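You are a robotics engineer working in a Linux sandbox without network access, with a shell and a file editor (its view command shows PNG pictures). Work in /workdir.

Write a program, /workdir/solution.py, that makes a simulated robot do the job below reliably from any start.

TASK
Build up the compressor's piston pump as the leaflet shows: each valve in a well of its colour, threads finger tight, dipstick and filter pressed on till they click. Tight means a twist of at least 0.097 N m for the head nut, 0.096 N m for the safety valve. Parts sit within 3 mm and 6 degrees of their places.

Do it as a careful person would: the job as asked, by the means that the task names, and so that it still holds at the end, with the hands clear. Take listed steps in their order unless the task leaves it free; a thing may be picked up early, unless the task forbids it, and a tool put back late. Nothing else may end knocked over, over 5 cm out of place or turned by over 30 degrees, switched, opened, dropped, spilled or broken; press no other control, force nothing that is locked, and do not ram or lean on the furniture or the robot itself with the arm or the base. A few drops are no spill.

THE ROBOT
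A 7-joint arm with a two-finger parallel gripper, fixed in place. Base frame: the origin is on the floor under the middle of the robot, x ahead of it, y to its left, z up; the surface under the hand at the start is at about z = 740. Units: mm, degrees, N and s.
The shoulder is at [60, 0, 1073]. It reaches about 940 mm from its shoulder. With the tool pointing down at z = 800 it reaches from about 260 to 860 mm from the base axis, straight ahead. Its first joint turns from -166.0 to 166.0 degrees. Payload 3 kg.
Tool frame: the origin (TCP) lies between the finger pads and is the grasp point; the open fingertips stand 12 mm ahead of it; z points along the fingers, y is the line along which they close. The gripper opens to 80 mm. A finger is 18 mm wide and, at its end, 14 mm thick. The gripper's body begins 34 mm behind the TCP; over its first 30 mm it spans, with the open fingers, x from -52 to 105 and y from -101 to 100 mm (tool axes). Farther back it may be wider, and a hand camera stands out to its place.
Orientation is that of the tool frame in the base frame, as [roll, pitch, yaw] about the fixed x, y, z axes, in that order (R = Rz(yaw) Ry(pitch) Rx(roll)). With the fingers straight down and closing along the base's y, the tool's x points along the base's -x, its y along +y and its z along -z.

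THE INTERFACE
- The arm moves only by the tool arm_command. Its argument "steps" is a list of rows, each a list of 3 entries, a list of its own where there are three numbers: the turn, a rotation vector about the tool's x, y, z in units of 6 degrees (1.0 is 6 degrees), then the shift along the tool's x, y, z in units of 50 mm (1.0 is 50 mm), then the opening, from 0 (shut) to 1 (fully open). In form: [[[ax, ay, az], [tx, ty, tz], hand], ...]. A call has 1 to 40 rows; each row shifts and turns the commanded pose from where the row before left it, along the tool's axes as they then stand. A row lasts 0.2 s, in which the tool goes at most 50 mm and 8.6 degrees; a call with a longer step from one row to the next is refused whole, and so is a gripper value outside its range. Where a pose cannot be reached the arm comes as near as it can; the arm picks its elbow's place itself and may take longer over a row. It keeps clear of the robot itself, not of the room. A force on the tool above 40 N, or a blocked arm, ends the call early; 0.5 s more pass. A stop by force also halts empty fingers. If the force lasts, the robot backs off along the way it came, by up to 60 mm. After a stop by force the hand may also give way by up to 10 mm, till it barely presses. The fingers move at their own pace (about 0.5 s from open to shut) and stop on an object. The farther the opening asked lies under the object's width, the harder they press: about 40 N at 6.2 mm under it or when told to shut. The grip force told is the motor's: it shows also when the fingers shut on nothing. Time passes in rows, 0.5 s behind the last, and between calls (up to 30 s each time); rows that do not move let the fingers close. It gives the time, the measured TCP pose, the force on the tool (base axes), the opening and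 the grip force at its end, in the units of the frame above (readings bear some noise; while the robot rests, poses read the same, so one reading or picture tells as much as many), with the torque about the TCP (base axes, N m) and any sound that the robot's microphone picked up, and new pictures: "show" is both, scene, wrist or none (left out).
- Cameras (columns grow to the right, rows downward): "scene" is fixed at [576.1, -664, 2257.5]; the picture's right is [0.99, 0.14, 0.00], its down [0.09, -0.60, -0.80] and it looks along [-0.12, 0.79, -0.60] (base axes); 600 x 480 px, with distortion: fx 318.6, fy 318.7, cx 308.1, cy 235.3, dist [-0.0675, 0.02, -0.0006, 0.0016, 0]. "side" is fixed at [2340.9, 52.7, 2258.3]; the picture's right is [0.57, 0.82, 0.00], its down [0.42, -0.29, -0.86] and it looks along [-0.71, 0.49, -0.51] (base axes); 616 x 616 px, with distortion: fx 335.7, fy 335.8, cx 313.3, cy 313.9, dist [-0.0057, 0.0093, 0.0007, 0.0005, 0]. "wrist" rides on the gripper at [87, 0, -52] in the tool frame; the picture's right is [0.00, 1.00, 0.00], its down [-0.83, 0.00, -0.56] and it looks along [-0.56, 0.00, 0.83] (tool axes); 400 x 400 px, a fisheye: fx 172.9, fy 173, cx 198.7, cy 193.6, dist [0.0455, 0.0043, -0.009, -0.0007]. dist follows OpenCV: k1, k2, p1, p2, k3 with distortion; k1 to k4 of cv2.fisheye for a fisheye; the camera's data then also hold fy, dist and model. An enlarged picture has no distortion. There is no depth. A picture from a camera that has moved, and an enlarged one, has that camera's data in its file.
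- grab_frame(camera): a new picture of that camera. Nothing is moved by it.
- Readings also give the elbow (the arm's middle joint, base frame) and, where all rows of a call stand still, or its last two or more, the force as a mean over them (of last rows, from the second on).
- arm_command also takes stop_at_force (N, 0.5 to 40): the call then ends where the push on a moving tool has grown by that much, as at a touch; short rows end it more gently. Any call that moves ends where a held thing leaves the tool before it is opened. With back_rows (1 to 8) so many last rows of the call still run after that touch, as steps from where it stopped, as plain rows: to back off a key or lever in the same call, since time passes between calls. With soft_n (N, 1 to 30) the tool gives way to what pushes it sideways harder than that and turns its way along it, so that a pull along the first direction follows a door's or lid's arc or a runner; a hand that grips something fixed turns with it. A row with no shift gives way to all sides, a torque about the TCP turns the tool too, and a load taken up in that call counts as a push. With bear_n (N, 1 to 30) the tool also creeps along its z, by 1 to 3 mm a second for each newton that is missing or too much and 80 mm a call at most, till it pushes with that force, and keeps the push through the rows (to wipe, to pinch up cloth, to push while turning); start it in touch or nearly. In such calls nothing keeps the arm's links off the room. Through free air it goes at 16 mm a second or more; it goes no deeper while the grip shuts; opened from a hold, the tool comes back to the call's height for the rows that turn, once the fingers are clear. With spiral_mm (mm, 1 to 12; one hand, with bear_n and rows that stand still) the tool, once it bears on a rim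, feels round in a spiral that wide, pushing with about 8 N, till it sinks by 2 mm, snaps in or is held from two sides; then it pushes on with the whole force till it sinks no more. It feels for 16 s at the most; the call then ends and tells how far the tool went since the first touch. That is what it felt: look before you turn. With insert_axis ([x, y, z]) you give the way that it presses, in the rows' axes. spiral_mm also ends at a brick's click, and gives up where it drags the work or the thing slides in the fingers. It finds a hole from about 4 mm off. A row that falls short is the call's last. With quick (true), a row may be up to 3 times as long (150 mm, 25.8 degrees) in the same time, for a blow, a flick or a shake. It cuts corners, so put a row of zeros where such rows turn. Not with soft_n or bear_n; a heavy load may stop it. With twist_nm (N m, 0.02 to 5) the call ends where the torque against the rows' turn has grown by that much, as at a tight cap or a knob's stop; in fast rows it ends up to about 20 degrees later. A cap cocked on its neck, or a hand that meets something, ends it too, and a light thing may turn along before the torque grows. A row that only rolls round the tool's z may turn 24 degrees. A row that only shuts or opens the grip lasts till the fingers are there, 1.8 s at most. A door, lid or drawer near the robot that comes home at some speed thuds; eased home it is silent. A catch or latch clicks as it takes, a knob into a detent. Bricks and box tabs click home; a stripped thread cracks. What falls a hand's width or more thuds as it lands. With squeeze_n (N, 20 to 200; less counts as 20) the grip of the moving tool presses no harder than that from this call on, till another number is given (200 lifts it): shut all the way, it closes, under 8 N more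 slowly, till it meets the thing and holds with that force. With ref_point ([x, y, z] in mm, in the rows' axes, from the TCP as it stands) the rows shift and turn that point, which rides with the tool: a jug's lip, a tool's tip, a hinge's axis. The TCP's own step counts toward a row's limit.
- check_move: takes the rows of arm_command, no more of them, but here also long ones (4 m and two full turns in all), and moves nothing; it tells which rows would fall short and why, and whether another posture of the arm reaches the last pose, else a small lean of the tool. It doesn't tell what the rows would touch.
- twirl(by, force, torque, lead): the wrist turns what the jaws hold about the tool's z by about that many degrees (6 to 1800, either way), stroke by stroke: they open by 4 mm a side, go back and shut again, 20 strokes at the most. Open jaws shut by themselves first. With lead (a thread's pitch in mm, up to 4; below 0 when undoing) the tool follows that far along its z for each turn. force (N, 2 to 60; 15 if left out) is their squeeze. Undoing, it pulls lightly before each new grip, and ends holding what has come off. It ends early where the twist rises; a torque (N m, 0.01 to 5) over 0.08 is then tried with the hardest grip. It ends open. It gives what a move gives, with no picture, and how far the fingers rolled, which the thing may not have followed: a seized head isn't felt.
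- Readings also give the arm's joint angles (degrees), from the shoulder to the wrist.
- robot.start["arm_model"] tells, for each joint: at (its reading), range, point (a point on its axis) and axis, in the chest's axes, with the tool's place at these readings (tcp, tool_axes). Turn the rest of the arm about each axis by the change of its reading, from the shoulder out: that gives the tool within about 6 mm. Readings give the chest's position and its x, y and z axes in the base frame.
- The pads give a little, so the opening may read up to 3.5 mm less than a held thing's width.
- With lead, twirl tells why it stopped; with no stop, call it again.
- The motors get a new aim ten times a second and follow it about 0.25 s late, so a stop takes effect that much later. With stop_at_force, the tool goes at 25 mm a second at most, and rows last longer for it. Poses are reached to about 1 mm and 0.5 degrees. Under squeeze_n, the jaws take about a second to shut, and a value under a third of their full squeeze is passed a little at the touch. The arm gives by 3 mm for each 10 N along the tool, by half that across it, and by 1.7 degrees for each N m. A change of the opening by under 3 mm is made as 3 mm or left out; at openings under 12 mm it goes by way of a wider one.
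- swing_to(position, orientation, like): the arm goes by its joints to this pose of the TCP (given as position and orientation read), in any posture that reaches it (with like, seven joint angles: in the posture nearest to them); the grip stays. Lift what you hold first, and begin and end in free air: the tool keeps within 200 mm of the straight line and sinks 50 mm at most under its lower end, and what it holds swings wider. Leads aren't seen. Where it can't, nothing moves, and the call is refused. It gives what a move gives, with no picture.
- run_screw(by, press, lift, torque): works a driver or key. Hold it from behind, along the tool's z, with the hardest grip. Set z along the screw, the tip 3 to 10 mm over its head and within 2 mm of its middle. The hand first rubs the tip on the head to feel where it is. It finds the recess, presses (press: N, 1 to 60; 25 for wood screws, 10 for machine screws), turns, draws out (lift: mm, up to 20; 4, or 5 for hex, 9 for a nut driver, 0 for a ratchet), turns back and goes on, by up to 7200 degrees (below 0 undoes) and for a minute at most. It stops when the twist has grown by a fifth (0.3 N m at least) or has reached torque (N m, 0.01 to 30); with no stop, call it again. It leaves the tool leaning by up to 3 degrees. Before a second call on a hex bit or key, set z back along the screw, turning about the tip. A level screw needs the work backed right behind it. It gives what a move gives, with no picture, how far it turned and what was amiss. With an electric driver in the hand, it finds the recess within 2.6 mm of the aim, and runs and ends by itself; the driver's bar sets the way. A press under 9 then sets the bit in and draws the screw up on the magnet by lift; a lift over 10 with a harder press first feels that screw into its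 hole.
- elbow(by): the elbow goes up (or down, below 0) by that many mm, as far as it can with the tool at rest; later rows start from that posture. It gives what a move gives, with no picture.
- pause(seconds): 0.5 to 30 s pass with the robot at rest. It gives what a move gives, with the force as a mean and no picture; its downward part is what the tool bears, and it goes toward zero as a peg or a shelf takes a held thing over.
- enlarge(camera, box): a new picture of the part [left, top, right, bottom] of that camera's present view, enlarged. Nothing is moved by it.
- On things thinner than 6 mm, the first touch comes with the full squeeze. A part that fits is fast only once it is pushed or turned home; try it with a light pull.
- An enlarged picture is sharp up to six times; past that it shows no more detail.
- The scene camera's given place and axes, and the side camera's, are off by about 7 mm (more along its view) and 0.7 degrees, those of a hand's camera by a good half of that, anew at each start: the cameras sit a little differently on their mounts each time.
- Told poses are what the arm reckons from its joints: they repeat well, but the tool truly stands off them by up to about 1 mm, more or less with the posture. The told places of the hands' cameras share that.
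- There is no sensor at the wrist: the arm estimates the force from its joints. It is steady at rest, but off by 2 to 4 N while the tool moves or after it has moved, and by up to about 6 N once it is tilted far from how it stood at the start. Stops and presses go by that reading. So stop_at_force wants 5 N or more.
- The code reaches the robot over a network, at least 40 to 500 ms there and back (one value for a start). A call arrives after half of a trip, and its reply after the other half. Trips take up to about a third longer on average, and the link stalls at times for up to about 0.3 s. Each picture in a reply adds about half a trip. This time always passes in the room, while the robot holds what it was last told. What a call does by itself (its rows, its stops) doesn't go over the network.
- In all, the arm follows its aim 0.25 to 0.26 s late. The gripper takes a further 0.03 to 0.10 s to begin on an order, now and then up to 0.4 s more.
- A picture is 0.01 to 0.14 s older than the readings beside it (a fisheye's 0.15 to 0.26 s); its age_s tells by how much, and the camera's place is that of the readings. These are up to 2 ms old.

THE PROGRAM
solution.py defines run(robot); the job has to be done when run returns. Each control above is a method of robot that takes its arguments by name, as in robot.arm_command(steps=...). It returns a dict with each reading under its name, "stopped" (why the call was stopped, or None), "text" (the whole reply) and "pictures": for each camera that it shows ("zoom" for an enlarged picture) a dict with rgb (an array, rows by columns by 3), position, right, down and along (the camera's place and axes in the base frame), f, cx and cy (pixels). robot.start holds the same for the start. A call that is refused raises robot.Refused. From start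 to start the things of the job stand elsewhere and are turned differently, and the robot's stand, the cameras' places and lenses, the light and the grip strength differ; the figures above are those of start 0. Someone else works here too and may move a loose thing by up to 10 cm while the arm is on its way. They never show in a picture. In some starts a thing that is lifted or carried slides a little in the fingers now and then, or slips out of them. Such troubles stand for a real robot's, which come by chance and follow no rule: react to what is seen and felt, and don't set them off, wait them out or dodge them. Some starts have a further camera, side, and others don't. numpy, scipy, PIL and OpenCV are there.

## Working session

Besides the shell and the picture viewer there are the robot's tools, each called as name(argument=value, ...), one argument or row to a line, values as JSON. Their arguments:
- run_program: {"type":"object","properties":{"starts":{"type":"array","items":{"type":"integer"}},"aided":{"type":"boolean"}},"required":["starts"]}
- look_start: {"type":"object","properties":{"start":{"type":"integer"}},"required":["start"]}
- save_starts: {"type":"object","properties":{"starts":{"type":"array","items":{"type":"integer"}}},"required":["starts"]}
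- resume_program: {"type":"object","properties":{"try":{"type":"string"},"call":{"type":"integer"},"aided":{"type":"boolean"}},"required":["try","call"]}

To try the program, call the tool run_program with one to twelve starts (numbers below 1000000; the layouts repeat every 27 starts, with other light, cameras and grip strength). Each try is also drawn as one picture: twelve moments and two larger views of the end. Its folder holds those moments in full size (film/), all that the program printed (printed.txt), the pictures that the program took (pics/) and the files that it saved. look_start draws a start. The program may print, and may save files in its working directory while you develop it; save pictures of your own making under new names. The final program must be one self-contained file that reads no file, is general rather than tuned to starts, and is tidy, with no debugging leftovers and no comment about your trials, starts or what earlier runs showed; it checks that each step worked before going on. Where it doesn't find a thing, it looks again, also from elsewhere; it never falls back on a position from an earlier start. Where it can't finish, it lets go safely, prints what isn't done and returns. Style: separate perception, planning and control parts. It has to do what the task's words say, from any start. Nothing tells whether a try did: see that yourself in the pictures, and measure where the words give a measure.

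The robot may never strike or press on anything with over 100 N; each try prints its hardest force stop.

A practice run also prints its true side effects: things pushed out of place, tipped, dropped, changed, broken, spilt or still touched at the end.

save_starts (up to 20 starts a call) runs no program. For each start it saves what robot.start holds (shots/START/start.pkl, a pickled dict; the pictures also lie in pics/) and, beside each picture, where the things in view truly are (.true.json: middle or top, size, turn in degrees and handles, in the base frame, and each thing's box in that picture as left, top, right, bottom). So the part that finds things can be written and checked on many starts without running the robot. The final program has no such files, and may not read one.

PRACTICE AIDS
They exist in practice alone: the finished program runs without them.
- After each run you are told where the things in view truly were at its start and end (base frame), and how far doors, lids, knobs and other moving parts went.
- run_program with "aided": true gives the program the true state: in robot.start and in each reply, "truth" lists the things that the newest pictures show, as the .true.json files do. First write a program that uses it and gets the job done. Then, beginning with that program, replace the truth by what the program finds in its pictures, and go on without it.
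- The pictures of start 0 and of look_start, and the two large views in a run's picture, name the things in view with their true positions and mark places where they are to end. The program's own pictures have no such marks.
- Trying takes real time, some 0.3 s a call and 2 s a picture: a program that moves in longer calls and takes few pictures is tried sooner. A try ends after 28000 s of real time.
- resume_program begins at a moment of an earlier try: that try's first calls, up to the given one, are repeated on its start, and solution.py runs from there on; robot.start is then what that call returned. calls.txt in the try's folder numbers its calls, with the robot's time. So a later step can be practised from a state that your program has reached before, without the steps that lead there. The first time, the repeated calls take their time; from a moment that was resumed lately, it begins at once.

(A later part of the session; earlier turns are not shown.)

```bash
cd /workdir; cat src/d_perception.py src/d_spot.py src/d_z_scene.py
```

```text
# ======================================================================================
# Perception
# ======================================================================================

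class Picture:
    """An undistorted picture from the hand camera, with the hand as it stood then."""

    def __init__(self, data, tool, mount, opening):
        self.rgb = data["rgb"]
        self.focal, self.centre = data["f"], np.array([data["cx"], data["cy"]])
        self.tool, self.camera = tool, tool @ mount
        self.hand = Body(hand_shape(opening), tool)
        self.smooth = cv2.GaussianBlur(self.rgb.astype(np.float32), (0, 0), 0.7)

    def pixels(self, points):
        """Where points that are given in the camera's frame show."""
        return self.focal * points[..., :2] / np.maximum(points[..., 2:], 1.0) + self.centre

    def project(self, points):
        return self.pixels(self.camera.inverse() @ points)

    def contains(self, pixels, margin=3):
        size = np.array(self.rgb.shape[1::-1])
        return np.all((pixels > margin) & (pixels < size - 1 - margin), axis=-1)

    def shows(self, points, bodies=()):
        """Tells for each point whether it is in view, past the hand and these bodies."""
        seen = self.contains(self.project(points))
        is_hand = any(body.shape is self.hand.shape for body in bodies)
        for body in bodies if is_hand else (self.hand, *bodies):
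            seen &= ~body.hides(points, self.camera.p)
        return seen

    def on_level(self, pixels, z):
        """The points at this height that show at these pixels."""
        rays = np.c_[(pixels - self.centre) / self.focal, np.ones(len(pixels))] @ self.camera.R.T
        return self.camera.p + rays * (z - self.camera.p[2]) / np.minimum(rays[:, 2:], -1e-3)


def sample(image, pixels):
    """An image's values at a table of pixels."""
    pixels = pixels.astype(np.float32)
    return cv2.remap(image, pixels[..., 0], pixels[..., 1], cv2.INTER_LINEAR,
                     borderMode=cv2.BORDER_REPLICATE)


class Sight:
    """The edges of one body that one picture should show, and where it does show them.

    The edges are kept in a frame that moves with the body; placements are that frame's.
    """

    def __init__(self, picture, body, others=(), frame=None):
        self.picture = picture
        edges = body.shape.edges_from(body.pose.inverse() @ picture.camera.p)
        edges = edges[picture.shows(body.pose @ edges[:, :3], [body, *others])]
        inner = Pose() if frame is None else frame.inverse() @ body.pose
        self.edges = np.c_[inner @ edges[:, :3], edges[:, 3:6] @ inner.R.T, edges[:, 6]]
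        self.found = np.zeros(len(edges), bool)
        self.spots = self.normals = np.zeros((len(edges), 2))
        self.reach = 0.0

    def trace(self, placement):
        """The edges' pixels and inward normals, for a body so placed in the camera's frame."""
        pixels = self.picture.pixels(placement @ self.edges[:, :3])
        ahead = self.picture.pixels(placement @ (self.edges[:, :3] + 0.1 * self.edges[:, 3:6]))
        return pixels, unit(ahead - pixels)[:, ::-1] * (1, -1)

    def scores(self, placement, steps, slack):
        """How well the edges match, to within a slack in mm, after each of these nudges."""
        turns = placement.R @ turn(steps[:, 3:])
        edges = self.edges[::1 + len(self.edges) // 150]
        points = np.einsum("hij,nj->hni", turns, edges[:, :3]) + (placement @ steps[:, None, :3])
        pixels = self.picture.pixels(points)
        ahead = self.picture.pixels(points + np.einsum("hij,nj->hni", turns, edges[:, 3:6]))
        width = max(1.5, slack * self.picture.focal / np.median(points[..., 2]))
        across = width * unit(ahead - pixels)[..., ::-1] * (1, -1)
        step = (sample(self.picture.smooth, pixels + across)
                - sample(self.picture.smooth, pixels - across))
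        strength = np.sqrt((step ** 2).mean(2)) * (step.sum(2) * edges[:, 6] >= 0)
        return (strength ** 2 / (strength ** 2 + 15 ** 2) * self.picture.contains(pixels)).mean(1)

    def search(self, placement, reach):
        """Looks across each edge, this many mm each way, for a step in colour."""
        pixels, self.normals = self.trace(placement)
        depth = np.median((placement @ self.edges[:, :3])[:, 2])
        self.reach = float(np.clip(reach * self.picture.focal / depth, 2.5, 30))
        offsets = np.arange(-self.reach, self.reach + 0.1, 0.5)
        lines = pixels[:, None] + offsets[:, None] * self.normals[:, None]
        beside = self.normals[:, None, ::-1] * (1, -1)
        profiles = np.mean([sample(self.picture.smooth, lines + k * beside) for k in (-1, 0, 1)], 0)
        steps, offsets = profiles[:, 2:] - profiles[:, :-2], offsets[1:-1]
        strength = np.sqrt((steps ** 2).mean(2)) * (steps.sum(2) * self.edges[:, 6:] >= 0)
        before, here, after = strength[:, :-2], strength[:, 1:-1], strength[:, 2:]
        peaks = here * ((here >= before) & (here >= after))
        best = np.argmax(np.sqrt(peaks) * np.exp(-(offsets[1:-1] / self.reach) ** 2), axis=1)
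        before, here, after, peak = (a[np.arange(len(best)), best]
                                     for a in (before, here, after, peaks))
        fine = np.clip((before - after) / np.minimum(before - 2 * here + after, -1e-6), -2, 2) / 4
        self.spots = pixels + (offsets[best + 1] + fine)[:, None] * self.normals
        self.found = (peak > 2.5) & self.picture.contains(self.spots)

    def errors(self, placement):
        """How many pixels each edge lies off the step that was found for it."""
        pixels = self.picture.pixels(placement @ self.edges[:, :3])
        return ((pixels - self.spots) * self.normals).sum(1)[self.found]


def fit_edges(sights, placements, spread, reaches):
    """Finds the numbers for which placements(numbers) lays each sight's edges on its picture.

    The numbers are expected within about the spread of zero; a spread of zero fixes one.
    Returns them, and for each sight the share of its edges that then agree with the picture.
    """
    spread = np.array(spread, float)
    free, numbers = np.flatnonzero(spread), np.zeros(len(spread))
    used = [i for i, sight in enumerate(sights) if len(sight.edges) > 5]
    if not used:
        return numbers, np.zeros(len(sights))

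    def errors(values):
        placed = placements(values)
        return np.concatenate([sights[i].errors(placed[i]) for i in used])

    for reach in reaches:
        placed = placements(numbers)
        for i in used:
            sights[i].search(placed[i], reach)
        scale = np.concatenate([np.full(sights[i].found.sum(), max(0.6, sights[i].reach / 5))
                                for i in used])
        now = errors(numbers)
        slopes = np.array([errors(numbers + 0.01 * step) - now
                           for step in np.eye(len(spread))[free]]).T / 0.01
        change, prior = np.zeros(len(free)), 1 / spread[free] ** 2
        for _ in range(6):
            weighted = slopes.T / (1 + ((now + slopes @ change) / scale) ** 2) / (4 * scale) ** 2
            change = -np.linalg.solve(weighted @ slopes + np.diag(prior),
                                      weighted @ now + prior * numbers[free])
        numbers[free] += change
    agreement = np.zeros(len(sights))
    for i in used:
        off = np.abs(sights[i].errors(placements(numbers)[i]))
        agreement[i] = (off < max(1.0, sights[i].reach / 3)).sum() / len(sights[i].edges)
    return numbers, agreement


def refine(body, pictures, spread, others=(), frame=None):
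    """Moves a body a little, along and about a frame's axes or its own, to match the pictures.

    Returns its pose and the share of its edges that agree.
    """
    frame = frame or body.pose
    inner = frame.inverse() @ body.pose
    for reaches in ((3, 2, 1.2), (0.8, 0.5)):
        sights = [Sight(picture, Body(body.shape, frame @ inner), others, frame)
                  for picture in pictures]
        views = [picture.camera.inverse() @ frame for picture in pictures]
        step, agreement = fit_edges(sights, lambda s: [view.nudged(s) for view in views],
                                    spread, reaches)
        frame = frame.nudged(step)
    return frame @ inner, np.average(agreement, weights=[len(s.edges) + 1e-9 for s in sights])


def locate(body, pictures, spread, others=(), frame=None, slack=1.2):
    """Like refine, for a body that may be anywhere within the spread."""
    frame = frame or body.pose
    sights = [Sight(picture, body, others, frame) for picture in pictures]
    sights = [sight for sight in sights if len(sight.edges) > 5]
    if not sights:
        return body.pose, 0.0
    steps = np.random.default_rng(0).uniform(-1, 1, (3000, 6)) * spread
    steps[0], steps[1:500] = 0, steps[1:500] / 3
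    scores = sum(sight.scores(sight.picture.camera.inverse() @ frame, steps, slack)
                 for sight in sights)
    fits = []
    for _ in range(4):
        step = steps[np.argmax(scores)]
        scores[np.all(np.abs(steps - step) <= np.array(spread) / 4, axis=1)] = 0
        moved = frame.nudged(step)
        guess = Body(body.shape, moved @ frame.inverse() @ body.pose)
        fits.append(refine(guess, pictures, spread, others, moved))
    return max(fits, key=lambda fit: fit[1])


def rough_mount(picture):
    """Where the hand camera sits, to about a millimetre, from a picture of the fingers."""
    hand, agreement = locate(picture.hand, [picture], (9, 9, 24, 0, 0, 0), frame=picture.camera)
    return hand.inverse() @ picture.camera, agreement


def calibrate(mount, pump, finger_pictures, pump_pictures):
    """Finds how the hand camera truly sits, and the pump's pose, from pictures of both."""
    for reaches in ((3, 2, 2), (2, 1.2, 0.7, 0.5, 0.5)):
        for picture in finger_pictures + pump_pictures:
            picture.camera = picture.tool @ mount
        sights = [Sight(picture, Body(PUMP, pump)) for picture in pump_pictures]
        sights += [Sight(picture, picture.hand) for picture in finger_pictures]

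        def placements(numbers):
            camera, placed = mount.nudged(numbers[:6]), pump.nudged(numbers[6:12])
            sags = numbers[12:].reshape(-1, 3)
            return ([(picture.tool.shifted(sag) @ camera).inverse() @ placed
                     for picture, sag in zip(pump_pictures, sags)]
                    + [camera.inverse()] * len(finger_pictures))

        spread = [6, 6, 6, 1, 1, 1, 8, 8, 8, 0, 0, 4] + [0.3] * 3 * len(pump_pictures)
        numbers, agreement = fit_edges(sights, placements, spread, reaches)
        mount, pump = mount.nudged(numbers[:6]), pump.nudged(numbers[6:12])
    return mount, pump, agreement


def bench_colour(pictures):
    colours = np.vstack([picture.smooth[::4, ::4].reshape(-1, 3) for picture in pictures])
    red, green, blue = colours.T
    return np.median(colours[(green > 1.08 * red) & (green > 1.02 * blue)], axis=0)


class Paints:
    """Which paints a picture shows where."""

    def __init__(self, picture, bench):
        self.picture = picture
        red, green, blue = np.log((picture.smooth + 8) / (bench + 8)).transpose(2, 0, 1)
        tones = np.dstack([red - green, blue - green, (red + green + blue) / 3])
        grid = np.mgrid[2:red.shape[0]:4, 2:red.shape[1]:4][::-1].transpose(1, 2, 0)
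        clear = ~picture.hand.hides(picture.on_level(grid.reshape(-1, 2), 0), picture.camera.p)
        clear = cv2.resize(clear.reshape(grid.shape[:2]).astype(np.float32), red.shape[::-1]) > 0.9
        self.masks = {name: np.float32(cv2.inRange(tones, *np.transpose(ranges)) & clear)
                      for name, ranges in PAINTS.items()}

    def has(self, paint, points):
        """Tells for a table of points how far each has this paint, from 0 to 1."""
        pixels = self.picture.project(points)
        return sample(self.masks[paint], pixels) * self.picture.contains(pixels, 0)

    def match(self, look, places, level):
        """How well a look fits at each of these places: rows of x, y and yaw."""
        scores = np.ones(len(places))
        for paint, points in look:
            alive = np.flatnonzero(scores > 0.15)[:30000]
            if len(alive):
                spots = np.c_[places[alive, :2], np.full(len(alive), level)][:, None]
                turns = turn(np.outer(places[alive, 2], Z))
                share = self.has(paint, spots + np.einsum("hij,nj->hni", turns, points)).mean(1)
                scores[alive] *= np.interp(share, (0, 0.7, 1), (0, 0.9, 1)) if paint == "bench" else share
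        return scores

    def spot(self, kind, level):
        """Where things of this kind show on a bench at this level: scores and poses."""
        found, rng = [], np.random.default_rng(0)
        for look in kind.looks:
            paint, points = look[0]
            pixels = np.argwhere(self.masks[paint])[:, ::-1]
            pixels = rng.permutation(pixels)[:1500 if kind.has_heading else 6000]
            size = np.ptp(np.vstack([points for _, points in look])[:, :2], axis=0).max()
            yaws = np.arange(0, 360, min(10, 1200 / size) if kind.has_heading else 360)
            anchors = self.picture.on_level(pixels, level + points[0, 2])
            places = np.vstack([np.c_[(anchors - turn(yaw * Z) @ points[0])[:, :2],
                                      np.full(len(anchors), yaw)] for yaw in yaws])
            scores = np.concatenate([self.match(look, places[first:first + 30000], level)
                                     for first in range(0, len(places), 30000)] or [[]])
            for _ in range(kind.count + 2):
                if not np.any(scores > 0.15):
                    break
                best = places[np.argmax(scores)]
                scores[np.hypot(*(places - best)[:, :2].T) < size / 3] = 0
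                for spread in (1.0, 0.5):
                    steps = rng.normal(0, spread, (400, 3)) * (2.5, 2.5, 400 / size * kind.has_heading)
                    near = self.match(look, best + steps, level)
                    best = best + np.average(steps, axis=0, weights=near ** 12 + 1e-30)
                score = max(self.match(look, best[None], level)[0], np.sort(near)[-10])
                found.append((score, Pose.level((*best[:2], level), best[2]) @ kind.resting))
        return sorted(found, key=lambda item: -item[0])


@dataclass(eq=False)
class Thing(Body):
    kind: Kind

    def measure(self, picture, reach, yaw, others):
        """Fits the thing's edges where it rests. Returns its pose and their agreement."""
        frame = self.pose @ Pose(axes=self.kind.resting.R.T)
        return locate(self, [picture], self.kind.spread(reach, yaw), others, frame)


class Scene:
    """What is known to be where."""

    def __init__(self):
        self.level = 740.0  # the bench's top
        self.colour = None  # the bench's colour
        self.pump = None
        self.fixtures = [Body(Shape([post(115, 0, 1200)]), Pose(SHOULDER * (1, 1, 0)))]
        self.loose, self.fitted = [], []
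        self.views = []

    def bodies(self, without=None):
        return [body for body in self.fixtures + self.loose + self.fitted if body is not without]

    def of_kind(self, kind):
        return [thing for thing in self.loose if thing.kind is kind]

    def lacks(self, kind):
        return sum(thing.kind is kind for thing in self.loose + self.fitted) < kind.count

    def explains(self, pose, picture):
        """Whether a known body stands where a thing seems to be, or in front of that place."""
        foot = (pose.p + 5 * Z)[None]
        return any(body.hides(foot, picture.camera.p)[0] or body.distance(foot)[0] < 2
                   for body in self.bodies())

    def add(self, thing):
        """Takes in a thing, in place of any smaller ones that were mere spots on it."""
        self.loose = [other for other in self.loose if other.kind is SAFETY_KIND
                      or thing.distance((other.pose.p + 5 * Z)[None])[0] > 0] + [thing]
        if thing.kind in (COPPER_KIND, MINT_KIND):
            self.fixtures.append(Body(GASKET_REST, thing.pose))

    def forget(self, thing):
        holders = self.of_kind(BLOCK_KIND) if thing.kind is SAFETY_KIND else []
        self.loose = [other for other in self.loose if other not in (thing, *holders)]

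    def room(self, points, enough, without=None):
        """The least distance from any body to any of these points, up to what is enough."""
        low, high = points.min(0) - enough, points.max(0) + enough
        return min((body.room(points, enough) for body in self.bodies(without)
                    if np.linalg.norm(body.pose.p - np.clip(body.pose.p, low, high)) < body.shape.radius),
                   default=enough)

    def is_bare(self, points):
        """Tells for each row of points whether the bare bench was seen at all of them."""
        return np.any([view.has("bench", points) > 0.9 for view in self.views], axis=0).mean(1) > 0.95


class Relief:
    """A map of how high the things in a scene stand, each made wider by a margin."""

    CELL, SIZE = 2.5, 1000

    def __init__(self, scene, without, margin):
        self.heights = np.full((self.SIZE, self.SIZE), scene.level, np.float32)
        outlines = [body.pose @ solid.skin(8 if solid.is_round else np.inf)
                    for body in scene.bodies(without) for solid in body.shape.solids]
        for points in sorted(outlines, key=lambda points: points[:, 2].max()):
            cv2.fillConvexPoly(self.heights, cv2.convexHull(self.cells(points)), points[:, 2].max())
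        width = 2 * round(margin / self.CELL) + 1
        self.heights = cv2.dilate(self.heights, cv2.getStructuringElement(cv2.MORPH_ELLIPSE, (width, width)))

    def cells(self, points):
        return np.int32(np.clip(np.round(points[:, :2] / self.CELL + self.SIZE / 2), 0, self.SIZE - 1))

    def under(self, points):
        columns, rows = self.cells(points).T
        return self.heights[rows, columns]

    def depth(self, points):
        """How far these points have to be lifted till all are clear."""
        return np.max(self.under(points) - points[:, 2])
```

```bash
cd /workdir; cat src/e_planning.py
```

```text
# ======================================================================================
# Planning
# ======================================================================================

ALOFT = 1035.0  # the tool travels at this height, over everything on the bench,
ALOFT_RADIUS = 700.0  # and no farther than this from the shoulder
SCREW_LIFT = 2.2  # a screwed part is turned this much higher up than it is taken
EASY_TWIST = 45.0  # the middle of the wrist's range, as a twist against the arm's bearing


def radius_of(point):
    return np.hypot(*(point - SHOULDER)[:2])


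def polar_pose(angle, radius, height, twist=0.0, lean=0.0):
    """A tool pose as seen from the shoulder. A lean above zero points the fingers outward."""
    position = SHOULDER * (1, 1, 0) + radius * heading(angle) + height * Z
    return Pose(position, turn(angle * Z) @ turn(-lean * Y) @ fingers_down(twist))


def twist_of(tool):
    """How far the hand is turned about its fingers, against the arm's bearing."""
    upright = turn(swing(tool.R[:, 2], -Z)) @ tool.R
    return wrap(bearing(-upright[:, 0]) - bearing(tool.p - SHOULDER) - EASY_TWIST) + EASY_TWIST


def poses_between(start, goal, spacing=15.0, degrees=8.0):
    """Poses on the straight way to a goal, with the hand turning the way that the wrist can."""
    ends = np.array([np.r_[tool.p, swing(-Z, tool.R[:, 2]), bearing(tool.p - SHOULDER) + twist_of(tool)]
                     for tool in (start, goal)])
    change = ends[1] - ends[0]
    count = max(np.hypot(*change[:2]) / spacing, np.linalg.norm(change[3:]) / degrees)
    return [Pose(row[:3], turn(row[3:6]) @ fingers_down(row[6]))
            for row in np.linspace(*ends, int(count) + 2)]


class Kinematics:
    """The arm's chain of joints, and its postures with the elbow up."""

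    MARGIN = 6.0
    LEAST_BEND = 32.0  # an elbow that is straighter than this follows badly

    def __init__(self, start):
        model = start["arm_model"]
        chest = Pose(start["chest position"], np.array(start["chest axes"]).T)
        self.zero, self.range = np.array(model["at"]), np.array(model["range"], float)
        self.range += (self.MARGIN, -self.MARGIN)
        self.range[3, 0] = self.LEAST_BEND
        self.points, self.axes = chest @ model["point"], np.array(model["axis"]) @ chest.R.T
        self.tool = chest @ Pose(model["tcp"], np.array(model["tool_axes"]).T)

    def chain(self, angles):
        """The joints' points and axes, and the tool's pose, at these angles."""
        moved, points, axes = Pose(), [], []
        for point, axis, change in zip(self.points, self.axes, np.radians(angles - self.zero)):
            points.append(moved @ point)
            axes.append(moved.R @ axis)
            rotation = cv2.Rodrigues(axis * change)[0]
            moved = moved @ Pose(point - rotation @ point, rotation)
        return np.array(points), np.array(axes), moved @ self.tool

    def posture(self, tool):
        """The joint angles for a tool pose, or None where it is out of easy reach."""
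        angles = np.array([bearing(tool.p - SHOULDER), 20, 0, 100, 0, 60, -twist_of(tool)])
        free = [0, 1, 3, 4, 5, 6]
        for _ in range(25):
            points, axes, reached = self.chain(angles)
            miss = np.r_[(tool.p - reached.p) / 300, cv2.Rodrigues(tool.R @ reached.R.T)[0][:, 0]]
            if np.abs(miss).max() < 1e-3:
                within = (angles >= self.range[:, 0]) & (angles <= self.range[:, 1])
                return angles if within.all() else None
            slopes = np.c_[np.cross(axes, reached.p - points) / 300, axes][free]
            step = np.degrees(np.linalg.solve(slopes @ slopes.T + 1e-4 * np.eye(6), slopes @ miss))
            angles[free] += step / max(1.0, np.abs(step).max() / 20)
        return None

    def wrist_skin(self, angles):
        """Points all over the wrist and the forearm."""
        points, axes, _ = self.chain(angles)
        along = axes[4] * np.sign(axes[4] @ (points[3] - points[5]))
        return Pose(points[5], np.c_[along, np.cross(axes[5], along), axes[5]]) @ WRIST_SKIN

    def ascent(self, tool):
        """The way from a pose up to where the arm may swing, and the posture there, or None."""
        straight = (tool.shifted(max(0.0, z - tool.p[2]) * Z) for z in (970, 930, 890))
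        clear = next((pose for pose in straight if self.posture(pose) is not None), None)
        inward = -heading(bearing(tool.p - SHOULDER))
        for shift in (0, 40, -40, 80, -80, -120, 130, -170) if clear else ():
            shift += max(0.0, radius_of(tool.p) - ALOFT_RADIUS)
            above = tool.shifted(shift * inward + max(0.0, ALOFT - tool.p[2]) * Z)
            angles = self.posture(above)
            if angles is not None:
                return clear, above, angles
        return None


@dataclass(eq=False)
class Grasp:
    """The tool's pose in a part's frame, the part's width there, and what speaks against it."""
    pose: Pose
    width: float
    cost: float
    floor: float  # the fingertips stay this far over the bench
    skew: float  # the part turns by this much as the jaws shut on it,
    rake: float  # and one finger draws it this far to the middle

    @property
    def opening(self):
        return self.width + 11 + 2 * abs(self.rake)

    def settled(self, part):
        """The pose that a part takes as the jaws shut."""
        return part @ Pose.level((0, 0, 0), self.skew) @ Pose(self.rake * Y)

    def at(self, part, level):
        """The tool's pose for a part with this pose."""
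        tool, reach = self.settled(part) @ self.pose, self.opening / 2 + 14
        tips = tool @ dots((-9, 9), (-reach, reach), FINGERTIP)
        return tool.shifted(max(0.0, level + self.floor - tips[:, 2].min()) * Z)


def grasps(height, width, leans=(0,), shifts=(0,), rolls=(0,), skews=(0,), rakes=(0,), floors=(1.5,),
           azimuths=(0,), best=0, cost=0):
    """All grasps with these leans, shifts, rolls, skews and rakes, each either way."""
    signed = [sorted({sign * value for value in values for sign in (1, -1)})
              for values in (leans, shifts, rolls, skews, rakes)]
    found = []
    for lean, shift, roll, skew, rake, floor, azimuth in itertools.product(*signed, floors, azimuths):
        pose = Pose((shift, 0, height), fingers_down(azimuth) @ turn(lean * Y) @ turn(roll * X))
        oddness = (abs(abs(lean) - best) / 4 + 8 * abs(shift) / width + abs(roll) / 2 + abs(skew) / 8
                   + 2 * abs(rake) ** 0.5 + (floor - floors[0]) / 2)
        found.append(Grasp(pose, width, cost + oddness, floor, skew, rake))
    return found


def slab_grasps(height, *args, **options):
    return grasps(height, 56, *args, azimuths=(0, 180), **options)


def side_on(choices):
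    """The grasps in which the hand camera does not look along the part's axis."""
    return [grasp for grasp in choices if abs(unit(grasp.pose @ CAMERA[0].pose.p - grasp.pose.p)[2]) < 0.88]


@dataclass(eq=False)
class Step:
    """One part and how it is fitted. Heights count from its seat."""
    kind: Kind
    seat: tuple  # in the pump's frame
    entry: float  # the height at which the part may first touch
    rest: float  # the height to which it is lowered
    fitting: list  # the grasps with which it can be fitted
    spare: list  # further grasps with which it can be moved to a better place
    squeeze: float = 40.0
    gap: float = 5.0  # how far each finger opens when it lets go
    finish: str = "lay"  # or "press" or "screw"
    turns: int = 0  # the length of its thread
    twist: float = 0.0  # what counts as tight, in N m


def leaflet_steps():
    """The leaflet's steps in their order."""
    leans = range(0, 50, 5)
    gasket = slab_grasps(7, (0, 10, 20, 30), (0, 10, 20), (0, 4), floors=(8,))
    lying = range(40, 145, 10)
    dipstick = [*grasps(20, 14, lying, best=90), *grasps(2, 20, lying, floors=(2, 7.5), best=90, cost=2),
                *grasps(-23, 3.7, lying, floors=(3, 7.5), best=90, cost=5)]
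    valve = grasps(12, 19, leans, (0, 3), floors=(1.5, 8)) + grasps(12, 19, leans, rakes=(22,))
    nut = grasps(10, 13, leans, (0, 3), skews=(0, 12, 24)) + grasps(10, 13, leans, skews=(0, 20), rakes=(25,))
    return [
        Step(COPPER_KIND, (0, 0, 0), STUD_TOP, 8, gasket, [], squeeze=20),
        Step(DIPSTICK_KIND, OIL_HOLE, 36, 1.5, side_on(grasps(22, 14, (50, 57, 64, 85, 90, 95), best=90)),
             side_on(dipstick), squeeze=200, finish="press"),
        Step(PLATE_KIND, (0, 0, 1.5), STUD_TOP - 1.5, 0, slab_grasps(14, (0, 12)),
             slab_grasps(10, range(0, 60, 6), (0, 20, 38, 52), (0, 4), rakes=(0, 6), floors=(1.5, 4))),
        *[Step(VALVE_KINDS["blue" if y > 0 else "red"], (x, y, 5.5), 6, 0, grasps(19.5, 17), valve, gap=2)
          for x, y in WELLS],
        Step(MINT_KIND, (0, 0, 11.5), STUD_TOP - 11.5, 8, gasket, [], squeeze=20),
        Step(HEAD_KIND, (0, 0, 13), STUD_TOP - 13, 0, slab_grasps(25) + slab_grasps(27, (12,)),
             slab_grasps(27, range(0, 60, 8), (0, 15, 30), (0, 5, 10)), squeeze=200),
        *[Step(NUT_KIND, (x, y, 39), STUD_TOP - 39, 8.2, grasps(13.5, 13), nut, gap=2.75,
               finish="screw", turns=6, twist=0.097)
          for x, y in STUDS],
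        Step(SAFETY_KIND, (BOSS, 0, 44), 8.2, 3.6,
             grasps(24, 17, range(0, 36, 7), rolls=(0, 7), skews=(0, 15), floors=(43,)), [],
             gap=3, finish="screw", turns=3, twist=0.096),
        Step(BASE_KIND, (SPIGOT, 0, 55), 12.2, 1.5, grasps(23.5, 19), grasps(10, 49, leans),
             squeeze=200, finish="press"),
        Step(ELEMENT_KIND, (SPIGOT, 0, 60.3), 12.7, 0, grasps(22, 36),
             grasps(15, 36, leans, floors=(1.5, 8)), squeeze=20),
        Step(COVER_KIND, (SPIGOT, 0, 60.3), 22, 1.5, grasps(20, 50), grasps(17, 50, leans, floors=(1.5, 8)),
             squeeze=200, finish="press")]


@dataclass
class Plan:
    """A part is taken, as if it had the pose source, and brought to the pose target."""
    grasp: Grasp
    source: Pose
    target: Pose


def alike(pose, period):
    """The poses in which a thing with this period is the same as in this one."""
    return [pose @ Pose.level((0, 0, 0), yaw) for yaw in np.arange(0, 360, period or 15)]


def best_of(rated):
    """Of pairs of a rating (or None) and a choice, the one that is rated best, or two Nones."""
    return max((pair for pair in rated if pair[0] is not None), key=lambda pair: pair[0],
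               default=(None, None))


class Planner:
    """Chooses poses of the hand that are in reach and clear of everything in the scene."""

    AMPLE = 12.0  # more room round the hand than this is no better
    BEST = 6 * AMPLE ** 0.5
    HEADROOM = 10.0  # what is carried keeps this far from other things
    BESIDE_THE_PUMP = [(x, y) for x in (-215, -100, 0, 100, 215) for y in (-140, 130)] + [(-215, 0), (215, 0)]

    def __init__(self, kinematics, scene):
        self.kinematics, self.scene = kinematics, scene

    def rate(self, tool, opening, part=None, least=1.2):
        """How good a pose of the hand is, or None where it will not do."""
        points = tool @ hand_skin(opening)
        if points[:, 2].min() < self.scene.level + 1:
            return None
        room = self.scene.room(points, self.AMPLE, part)
        angles = self.kinematics.posture(tool) if room >= least else None
        if angles is None or self.kinematics.ascent(tool) is None:
            return None
        points = self.kinematics.wrist_skin(angles)
        wrist_room = min(self.scene.room(points, 2 * self.AMPLE, part),
                         points[:, 2].min() - self.scene.level)
        if wrist_room < 3:
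            return None
        return 6 * np.sqrt(min(room, wrist_room / 2)) - (abs(twist_of(tool) - EASY_TWIST) / 90) ** 3

    def taking(self, part, grasp):
        """The best of the poses that a part may be said to have, for this grasp."""
        def rate(pose):
            tool = grasp.at(pose, self.scene.level)
            if tool.R[2, 2] > 0 or part.room(tool @ hand_skin(grasp.opening), 2) < 0.5:
                return None
            return self.rate(tool, grasp.opening, part)
        if part.kind.has_heading or part.kind.period:
            poses = alike(part.pose, part.kind.period or 180)
        else:
            poses = alike(Pose(part.pose.p, self.scene.pump.pose.R), ROUND)
        return best_of((rate(pose), pose) for pose in poses)

    def stroke(self, step, seat):
        """Where the hand begins its strokes on a screwed part, and how far it can roll in each."""
        grasp = step.fitting[0]
        tools = [seat @ Pose(grasp.pose.p + SCREW_LIFT * Z, fingers_down(-angle))
                 for angle in range(0, 360, 10)]
        ratings = np.array([self.rate(tool, grasp.width + 2 * step.gap, least=0.2) or 0 for tool in tools])
        return best_of((rating + span / 30 if rating > 0 else None, (tool, span))
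                       for first, tool in enumerate(tools) for span in (60, 120, 180, 240)
                       for rating in [np.roll(ratings, -first)[:span // 10 + 1].min()])[1]

    def seating(self, step, seat, grasp, in_part):
        """The best of the poses that a part may have in its seat, with the tool so placed on it."""
        poses = alike(seat, 360 if step.kind.period == 360 else 6 if step.gap < 3 else 15)
        if step.finish == "screw" and in_part.R[2, 2] < -0.999:
            first = (self.stroke(step, seat) or [seat @ in_part])[0]
            poses = [Pose(seat.p, first.R @ in_part.R.T)]
        return best_of((self.rate(pose @ Pose(step.rest * Z) @ in_part, grasp.width + 2 * step.gap, least=0.2),
                        pose) for pose in poses)

    def fitting(self, part, step, seat):
        """The best plan to take a part from where it is straight to its seat, or None."""
        best, plan = -np.inf, None
        for grasp in sorted(step.fitting, key=lambda grasp: grasp.cost):
            taken, source = self.taking(part, grasp) if best < self.BEST - grasp.cost else (None, None)
            if taken is not None and best < taken - grasp.cost:
                in_part = grasp.settled(source).inverse() @ grasp.at(source, self.scene.level)
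                seated, target = self.seating(step, seat, grasp, in_part)
                if seated is not None and best < min(taken, seated + 6) - grasp.cost:
                    best, plan = min(taken, seated + 6) - grasp.cost, Plan(grasp, source, target)
        return plan

    def bare_places(self, part):
        """Poses for a part on empty bench in easy reach, with the roomiest and nearest first."""
        spots = [polar_pose(angle, radius, self.scene.level).p
                 for angle in range(-60, 121, 3) for radius in range(400, 701, 25)]
        yaws = range(0, 360, 30) if part.kind.has_heading else [0]
        places = [Pose.level(spot, yaw) for spot in spots for yaw in yaws]
        corners = Body(part.shape, part.kind.resting).corners()
        low, high = corners.min(0) - 10, corners.max(0) + 10
        footprint = dots(*np.linspace(low, high, 5).T[:2], 0)
        points = np.array([place @ footprint for place in places])
        bare = np.flatnonzero(self.scene.is_bare(points))
        rated = [(self.scene.room(points[i] + 5 * Z, 60, part), places[i]) for i in bare]
        rated.sort(key=lambda pair: np.linalg.norm(pair[1].p - part.pose.p) / 20 - pair[0])
        return [place @ part.kind.resting for room, place in rated if room > 5]

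    def moving(self, part, step, seat):
        """A plan to move a part to a place from which it can be fitted, or None."""
        best, plan = -np.inf, None
        for grasp in sorted(step.spare, key=lambda grasp: grasp.cost):
            taken, source = self.taking(part, grasp) if best < self.BEST - grasp.cost else (None, None)
            if taken is not None and best < taken - grasp.cost:
                best, plan = taken - grasp.cost, Plan(grasp, source, source)
        if plan is None:
            return None
        resting = part.kind.resting.R.T
        for place in self.bare_places(part)[:300:7]:
            turned_by = (place @ Pose(axes=resting)).yaw - (part.pose @ Pose(axes=resting)).yaw
            yaws = [turned_by] if part.kind.has_heading else range(0, 360, 30)
            targets = [Pose(place.p, turn(yaw * Z) @ plan.source.R) for yaw in yaws]
            rating, target = best_of((self.rate(plan.grasp.at(target, self.scene.level), plan.grasp.opening,
                                                part, 6), plan.grasp.settled(target)) for target in targets)
            if rating and rating > 12 and self.fitting(Thing(part.shape, target, part.kind), step, seat):
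                return Plan(plan.grasp, plan.source, target)
        return None

    def awkward(self, steps):
        """The parts, each with its step, that could not go straight to their seats in their turn."""
        scene = copy.copy(self.scene)
        scene.loose, scene.fitted = list(scene.loose), list(scene.fitted)
        ahead, found = Planner(self.kinematics, scene), []
        for step in steps:
            seat = scene.pump.pose @ Pose(step.seat)
            parts = scene.of_kind(step.kind)
            part = next((part for part in parts if ahead.fitting(part, step, seat)), None)
            if parts and part is None:
                part = parts[0]
                found.append((part, step))
            scene.loose = [other for other in scene.loose if other is not part]
            scene.fitted.append(Thing(step.kind.shape, seat, step.kind))
        return found

    def carrying(self, start, goal, skin, part, in_hand):
        """A way for the hand and what it holds that keeps as low as it can, or None.

        Of the straight way and those by a point beside the pump, it is the one on which a part
        that slips out would come to the least harm. The skin is that of both, in the tool's frame.
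        """
        tight, wide = Relief(self.scene, part, 0), Relief(self.scene, part, self.HEADROOM)
        routes = [poses_between(start, goal)]
        for x, y in self.BESIDE_THE_PUMP:
            stop = Pose(self.scene.pump.pose @ (x, y, 0), goal.R)
            routes.append(poses_between(start, stop) + poses_between(stop, goal)[1:])
        rated = []
        for route in routes:
            heights = [self.lowest(tool, skin, wide if k else tight) for k, tool in enumerate(route)]
            if None in heights:
                continue
            heights = minimum_filter1d(maximum_filter1d(heights, 7), 5)
            way = [Pose((*tool.p[:2], z), tool.R) for tool, z in zip(route, heights)]
            points = np.array([tool @ in_hand for tool in [start, *way]])
            lengths = np.maximum(np.linalg.norm(np.diff(points, axis=0), axis=1), 15)
            harm = points[1:, 2] - tight.under(points[1:]) + 150 * (wide.under(points[1:]) > self.scene.level + 1)
            rated.append((-lengths @ (harm + 20), way))
        return best_of(rated)[1]

    def lowest(self, tool, skin, relief):
        """The least height at which the tool and the wrist are clear and in reach here, or None."""
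        tool = tool.shifted((relief.depth(tool @ skin) + self.HEADROOM) * Z)
        for _ in range(6):
            angles = self.kinematics.posture(tool)
            lift = 25 if angles is None else relief.depth(self.kinematics.wrist_skin(angles)) + self.HEADROOM
            if lift < 1:
                return tool.p[2]
            tool = tool.shifted(lift * Z)
        return None

    def viewpoint(self, target, mount, twist=0.0):
        """A pose, high up, from which the hand camera looks down on a point of the bench."""
        rated = []
        for azimuth in bearing(target - SHOULDER) + np.arange(-90, 181, 45):
            for lean in (34, 24, 12, 0, -12):
                axes = fingers_down(azimuth) @ turn(lean * Y)
                along, offset = axes @ mount.R[:, 2], axes @ mount.p
                distance = max(390, (ALOFT + offset[2] - target[2]) / -along[2])
                tool = Pose(target - distance * along - offset, axes)
                if radius_of(tool.p) <= ALOFT_RADIUS:
                    rated.append((lean - abs(wrap(twist_of(tool) - twist)) / 12, tool))
        rated.sort(key=lambda pair: -pair[0])
        return next((tool for _, tool in rated if self.rate(tool, FULL_OPENING, least=10)), None)
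```

```bash
cd /workdir; cat src/f_control.py src/g_scout.py
```

```text
# ======================================================================================
# Control
# ======================================================================================

ROLL = 23.0  # the most that the hand rolls about its fingers in one row


class Trouble(Exception):
    """A step did not go as planned."""


class Lost(Trouble):
    """A part is not where it was thought to be."""


def rows_through(start, poses, opening, step=40.0, degrees=8.0):
    """The rows of arm_command that take the tool straight from one pose to the next."""
    rows = []
    for goal in poses:
        rotation = turn_vector(start.R.T @ goal.R)
        count = max(1, int(np.ceil(max(np.linalg.norm(goal.p - start.p) / step,
                                       np.linalg.norm(rotation) / degrees))))
        for k in range(count):
            shift = (start.R @ turn(rotation * k / count)).T @ (goal.p - start.p) / count
            rows.append([(rotation / count / 6).tolist(), (shift / 50).tolist(),
                         float(opening / FULL_OPENING)])
        start = goal
    return rows


class Arm:
    """Moves the tool and the fingers, and keeps the latest readings."""

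    def __init__(self, robot):
        self.robot, self.kinematics = robot, Kinematics(robot.start)
        self.sounds = ""
        self.read(robot.start)
        self.aim = self.pose
        self.opening_aim = FULL_OPENING

    def read(self, reply):
        self.reply = reply
        axes = Rotation.from_euler("xyz", reply["orientation"], degrees=True).as_matrix()
        self.pose = Pose(reply["position"], axes)
        self.opening = reply["opening"]
        self.force = np.array(reply["ft_force"])
        self.sounds += str(reply.get("heard") or "")

    def send(self, rows, **options):
        """Runs rows of arm_command. Returns why it was stopped, or None."""
        for first in range(0, len(rows), 40):
            self.read(self.robot.arm_command(steps=rows[first:first + 40], show="none", **options))
            if self.reply["stopped"]:
                self.aim = self.pose
                if "left the tool" in self.reply["stopped"]:
                    raise Lost("it slipped out of the fingers")
                return self.reply["stopped"]
        return None

    def follow(self, poses, step=40.0, degrees=8.0, rest=0, **options):
        """Goes through these poses. Returns why it was stopped, or None."""
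        start, self.aim = self.aim, poses[-1]
        poses = [*poses] + [poses[-1]] * rest
        return self.send(rows_through(start, poses, self.opening_aim, step, degrees), **options)

    def move(self, *poses, **options):
        """Goes through these poses in free air."""
        stopped = self.follow(poses, rest=2, **options)
        miss, twist = np.linalg.norm(self.pose.p - self.aim.p), self.pose.angle_to(self.aim)
        if miss > 2.5 or twist > 1.5:
            self.aim = self.pose
        if stopped or miss > 12 or twist > 5:
            raise Trouble(f"the arm did not get through: {stopped or 'it fell short'}")

    def rise(self):
        if self.pose.p[2] < ALOFT - 20:
            way = self.kinematics.ascent(self.aim)
            self.move(*(way[:2] if way else [self.aim.shifted((ALOFT - self.aim.p[2]) * Z)]))

    def swing_to(self, goal, angles):
        axes = goal.R @ turn((0.01, 0.01, 0))  # roll and yaw are not defined at a pitch of just 90
        orientation = Rotation.from_matrix(axes).as_euler("xyz", degrees=True)
        self.read(self.robot.swing_to(position=goal.p.tolist(), orientation=orientation.tolist(),
                                      like=angles.tolist()))
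        self.aim = self.pose
        if self.reply["stopped"]:
            raise Trouble(f"the arm did not get through: {self.reply['stopped']}")

    def travel(self, goal):
        """Goes up, across and down again, and arrives with the elbow up."""
        way = self.kinematics.ascent(goal)
        if way is None:
            raise Trouble("a pose is out of reach")
        clear, above, angles = way
        self.rise()
        try:
            self.swing_to(above, angles)
        except self.robot.Refused:
            for angle in np.linspace(bearing(self.pose.p - SHOULDER), angles[0], 4):
                via = polar_pose(angle, 520, ALOFT + 50, EASY_TWIST)
                self.swing_to(via, self.kinematics.posture(via))
            self.swing_to(above, angles)
        if np.linalg.norm(goal.p - above.p) > 1:
            self.move(clear, goal)

    def lag(self, pose):
        """What has to be added to an aim for the tool to be there, if it now has this pose."""
        return np.r_[self.aim.p - pose.p, turn_vector(self.aim.R @ pose.R.T)]

    def set_opening(self, width, squeeze=200):
        self.opening_aim = min(width, FULL_OPENING)
        self.follow([self.aim], rest=2, squeeze_n=squeeze)

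    def stroke(self, end, opening):
        """Shuts the fingers, rolls to a pose, opens them and rolls back."""
        start, self.aim, self.opening_aim = self.aim, Pose(end.p, self.aim.R), opening
        rows = rows_through(start, [start, end, end], 0, degrees=ROLL)
        rows += rows_through(end, [end, self.aim, self.aim], opening, degrees=ROLL)
        if self.send(rows):
            raise Trouble(f"a stroke did not get through: {self.reply['stopped']}")

    def holds(self, width):
        return self.opening_aim == 0 and abs(self.opening - width + 0.5) < 4


def offset(pose, lag):
    return Pose(pose.p + lag[:3], turn(lag[3:]) @ pose.R)


class Eye:
    """Takes pictures with the hand camera."""

    def __init__(self, robot, arm):
        self.robot, self.arm = robot, arm
        self.lens = robot.start["pictures"]["wrist"]
        self.told_mounts = [arm.pose.inverse() @ self.told_pose(self.lens)]
        self.mount = self.told_mounts[0]

    @staticmethod
    def told_pose(data):
        axes = np.array([data["right"], data["down"], data["along"]]).T
        return Pose(data["position"], Rotation.from_matrix(axes).as_matrix())

    def look(self, points, margin=6.0):
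        """An enlarged picture of these points, with a margin in pixels of the plain picture."""
        rays = (self.arm.pose @ self.mount).inverse() @ np.atleast_2d(points)
        angle = np.arctan2(np.linalg.norm(rays[:, :2], axis=1), rays[:, 2])
        angle = angle * (1 + sum(k * angle ** (2 * n + 2) for n, k in enumerate(self.lens["dist"])))
        centre = np.array([self.lens["cx"], self.lens["cy"]])
        pixels = np.clip(self.lens["f"] * angle[:, None] * unit(rays[:, :2]), -140, 140) + centre
        half = np.clip(np.ptp(pixels, axis=0).max() / 2 + margin, 28, 110)
        middle = np.clip((pixels.min(0) + pixels.max(0)) / 2, centre - 150 + half, centre + 150 - half)
        return self.zoom(np.r_[middle - half, middle + half])

    def zoom(self, box):
        data = self.robot.enlarge(camera="wrist", box=[float(b) for b in box])["pictures"]["zoom"]
        told = self.told_pose(data)
        if len(self.told_mounts) < 12:
            self.told_mounts.append(self.arm.pose.inverse() @ told)
        axes = Rotation.from_matrix([mount.R for mount in self.told_mounts]).mean().as_matrix()
        told_mount = Pose(np.mean([mount.p for mount in self.told_mounts], axis=0), axes)
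        opening = self.arm.opening if self.arm.opening < FULL_OPENING - 1 else FULL_OPENING - 0.1
        return Picture(data, told @ told_mount.inverse(), self.mount, opening)


class Scout:
    """Takes the hand camera where it has to look, and keeps the scene up to date."""

    WIDE = (99, 90, 299, 290)
    FINGERS = (105, 170, 295, 340)
    ROUND_THE_PUMP = [(-390, -110), (-390, 130), (-130, 150), (-130, -140),
                      (130, -140), (130, 150), (390, 130), (390, -110)]
    FARTHER_OUT = [(600, 0), (260, 0), (0, 120), (0, -120), (-260, 0), (-600, 0)]

    def __init__(self, arm, eye, scene, planner):
        self.arm, self.eye, self.scene, self.planner = arm, eye, scene, planner

    def overlook(self, target, twist=0.0):
        """A wide picture of the bench round a point, or None where the arm cannot get one."""
        tool = self.planner.viewpoint(np.r_[target[:2], self.scene.level], self.eye.mount, twist)
        if tool is None:
            return None
        self.arm.rise()
        if self.arm.opening_aim < FULL_OPENING:
            self.arm.set_opening(FULL_OPENING)
        self.arm.travel(tool)
        return self.eye.zoom(self.WIDE)

    def find_pump(self):
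        """Finds the pump, and with it the bench's height and how the camera sits on the hand."""
        middle = bearing(self.arm.pose.p - SHOULDER) / 2
        pictures = []
        for angle in sorted(range(-60, 121, 30), key=lambda angle: abs(angle - middle)):
            target = polar_pose(angle, 550, 0).p
            for least in (0.2, 0.55):
                picture = self.overlook(target)
                if picture is None:
                    break
                if least < 0.5:
                    self.eye.mount = rough_mount(self.eye.zoom(self.FINGERS))[0]
                    picture.camera = picture.tool @ self.eye.mount
                pictures.append(picture)
                self.scene.colour = bench_colour(pictures)
                sightings = Paints(picture, self.scene.colour).spot(PUMP_KIND, self.scene.level)
                if not sightings or sightings[0][0] < least:
                    break
                target = sightings[0][1].p
            else:
                if self.measure_pump(locate(Body(PUMP, sightings[0][1]), [picture], (6, 6, 3, 0, 0, 3))[0]):
                    return
        raise Trouble("the pump was not found")

    def measure_pump(self, pose):
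        fingers = [self.eye.look(self.arm.pose @ (dots((-9, 9), (40 * side, 54 * side), 3) + z * Z), 4)
                   for side in (1, -1) for z in [np.array([[-9], [9], [9], [-9]])]]
        pictures = []
        for azimuth in bearing(pose.p - SHOULDER) + np.array([-50, 20, 90, 160]):
            self.arm.travel(Pose(pose.p + 175 * Z + 35 * heading(azimuth), fingers_down(azimuth)))
            outline = np.vstack([dots((-70, 70), (-30, 30), 0), dots((-70, 70), (-30, 30), 50), OIL_HOLE])
            pictures.append(self.eye.look(pose @ outline))
        pose = locate(Body(PUMP, pose), pictures, (4, 4, 5, 0, 0, 2))[0]
        mount, pose, agreement = calibrate(self.eye.mount, pose, fingers, pictures)
        if agreement[:len(pictures)].mean() < 0.5:
            return False
        self.eye.mount, self.scene.level = mount, pose.p[2] - DECK_HEIGHT
        self.scene.pump = Body(PUMP, pose)
        self.scene.fixtures.append(self.scene.pump)
        return True

    def confirm(self, kind, pose):
        """Looks closely at what seems to be a thing of this kind. Returns the thing or None."""
        thing = Thing(kind.shape, pose, kind)
        if kind is LEAFLET_KIND:
            return thing if abs(wrap(pose.yaw - self.scene.pump.pose.yaw)) < 20 else None
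        if kind is BLOCK_KIND:
            return thing
        picture = self.eye.look(thing.corners(), 14)
        guesses = [seen for score, seen in Paints(picture, self.scene.colour).spot(kind, self.scene.level)
                   if score > 0.5 and np.linalg.norm(seen.p - pose.p) < 25][:1]
        if kind.period == 360:
            guesses = [guess for seen in guesses for guess in alike(seen, 180)]
        fits = [Thing(kind.shape, guess, kind).measure(picture, 3, 30 if kind.period == 60 else 5,
                                                       self.scene.bodies()) for guess in guesses]
        thing.pose, agreement = max(fits, key=lambda fit: fit[1], default=(pose, 0))
        return thing if agreement > 0.4 else None

    def examine(self, target, twist=0.0):
        """Looks over the bench round a point for the things whose places are not known."""
        picture = self.overlook(target, twist)
        if picture is None:
            return
        view = Paints(picture, self.scene.colour)
        self.scene.views.append(view)
        for kind in filter(self.scene.lacks, BENCH_KINDS):
            least = 0.8 if kind in (LEAFLET_KIND, BLOCK_KIND) else 0.6
            for score, pose in view.spot(kind, self.scene.level):
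                if score > least and self.scene.lacks(kind) and not self.scene.explains(pose, picture):
                    thing = self.confirm(kind, pose)
                    if thing:
                        self.scene.add(thing)

    def search(self, kinds, near=()):
        """Looks near these points, then all over the bench, till nothing of these kinds lacks."""
        spots = [self.scene.pump.pose @ (x, y, 0) for x, y in self.ROUND_THE_PUMP + self.FARTHER_OUT]
        looks = [(point, twist) for point in near for twist in (0, 135)]
        looks += [(spot, 0) for spot in spots] + [(spot, 135) for spot in spots[:8]]
        for target, twist in looks:
            if not any(map(self.scene.lacks, kinds)):
                return
            self.examine(target, twist)
```

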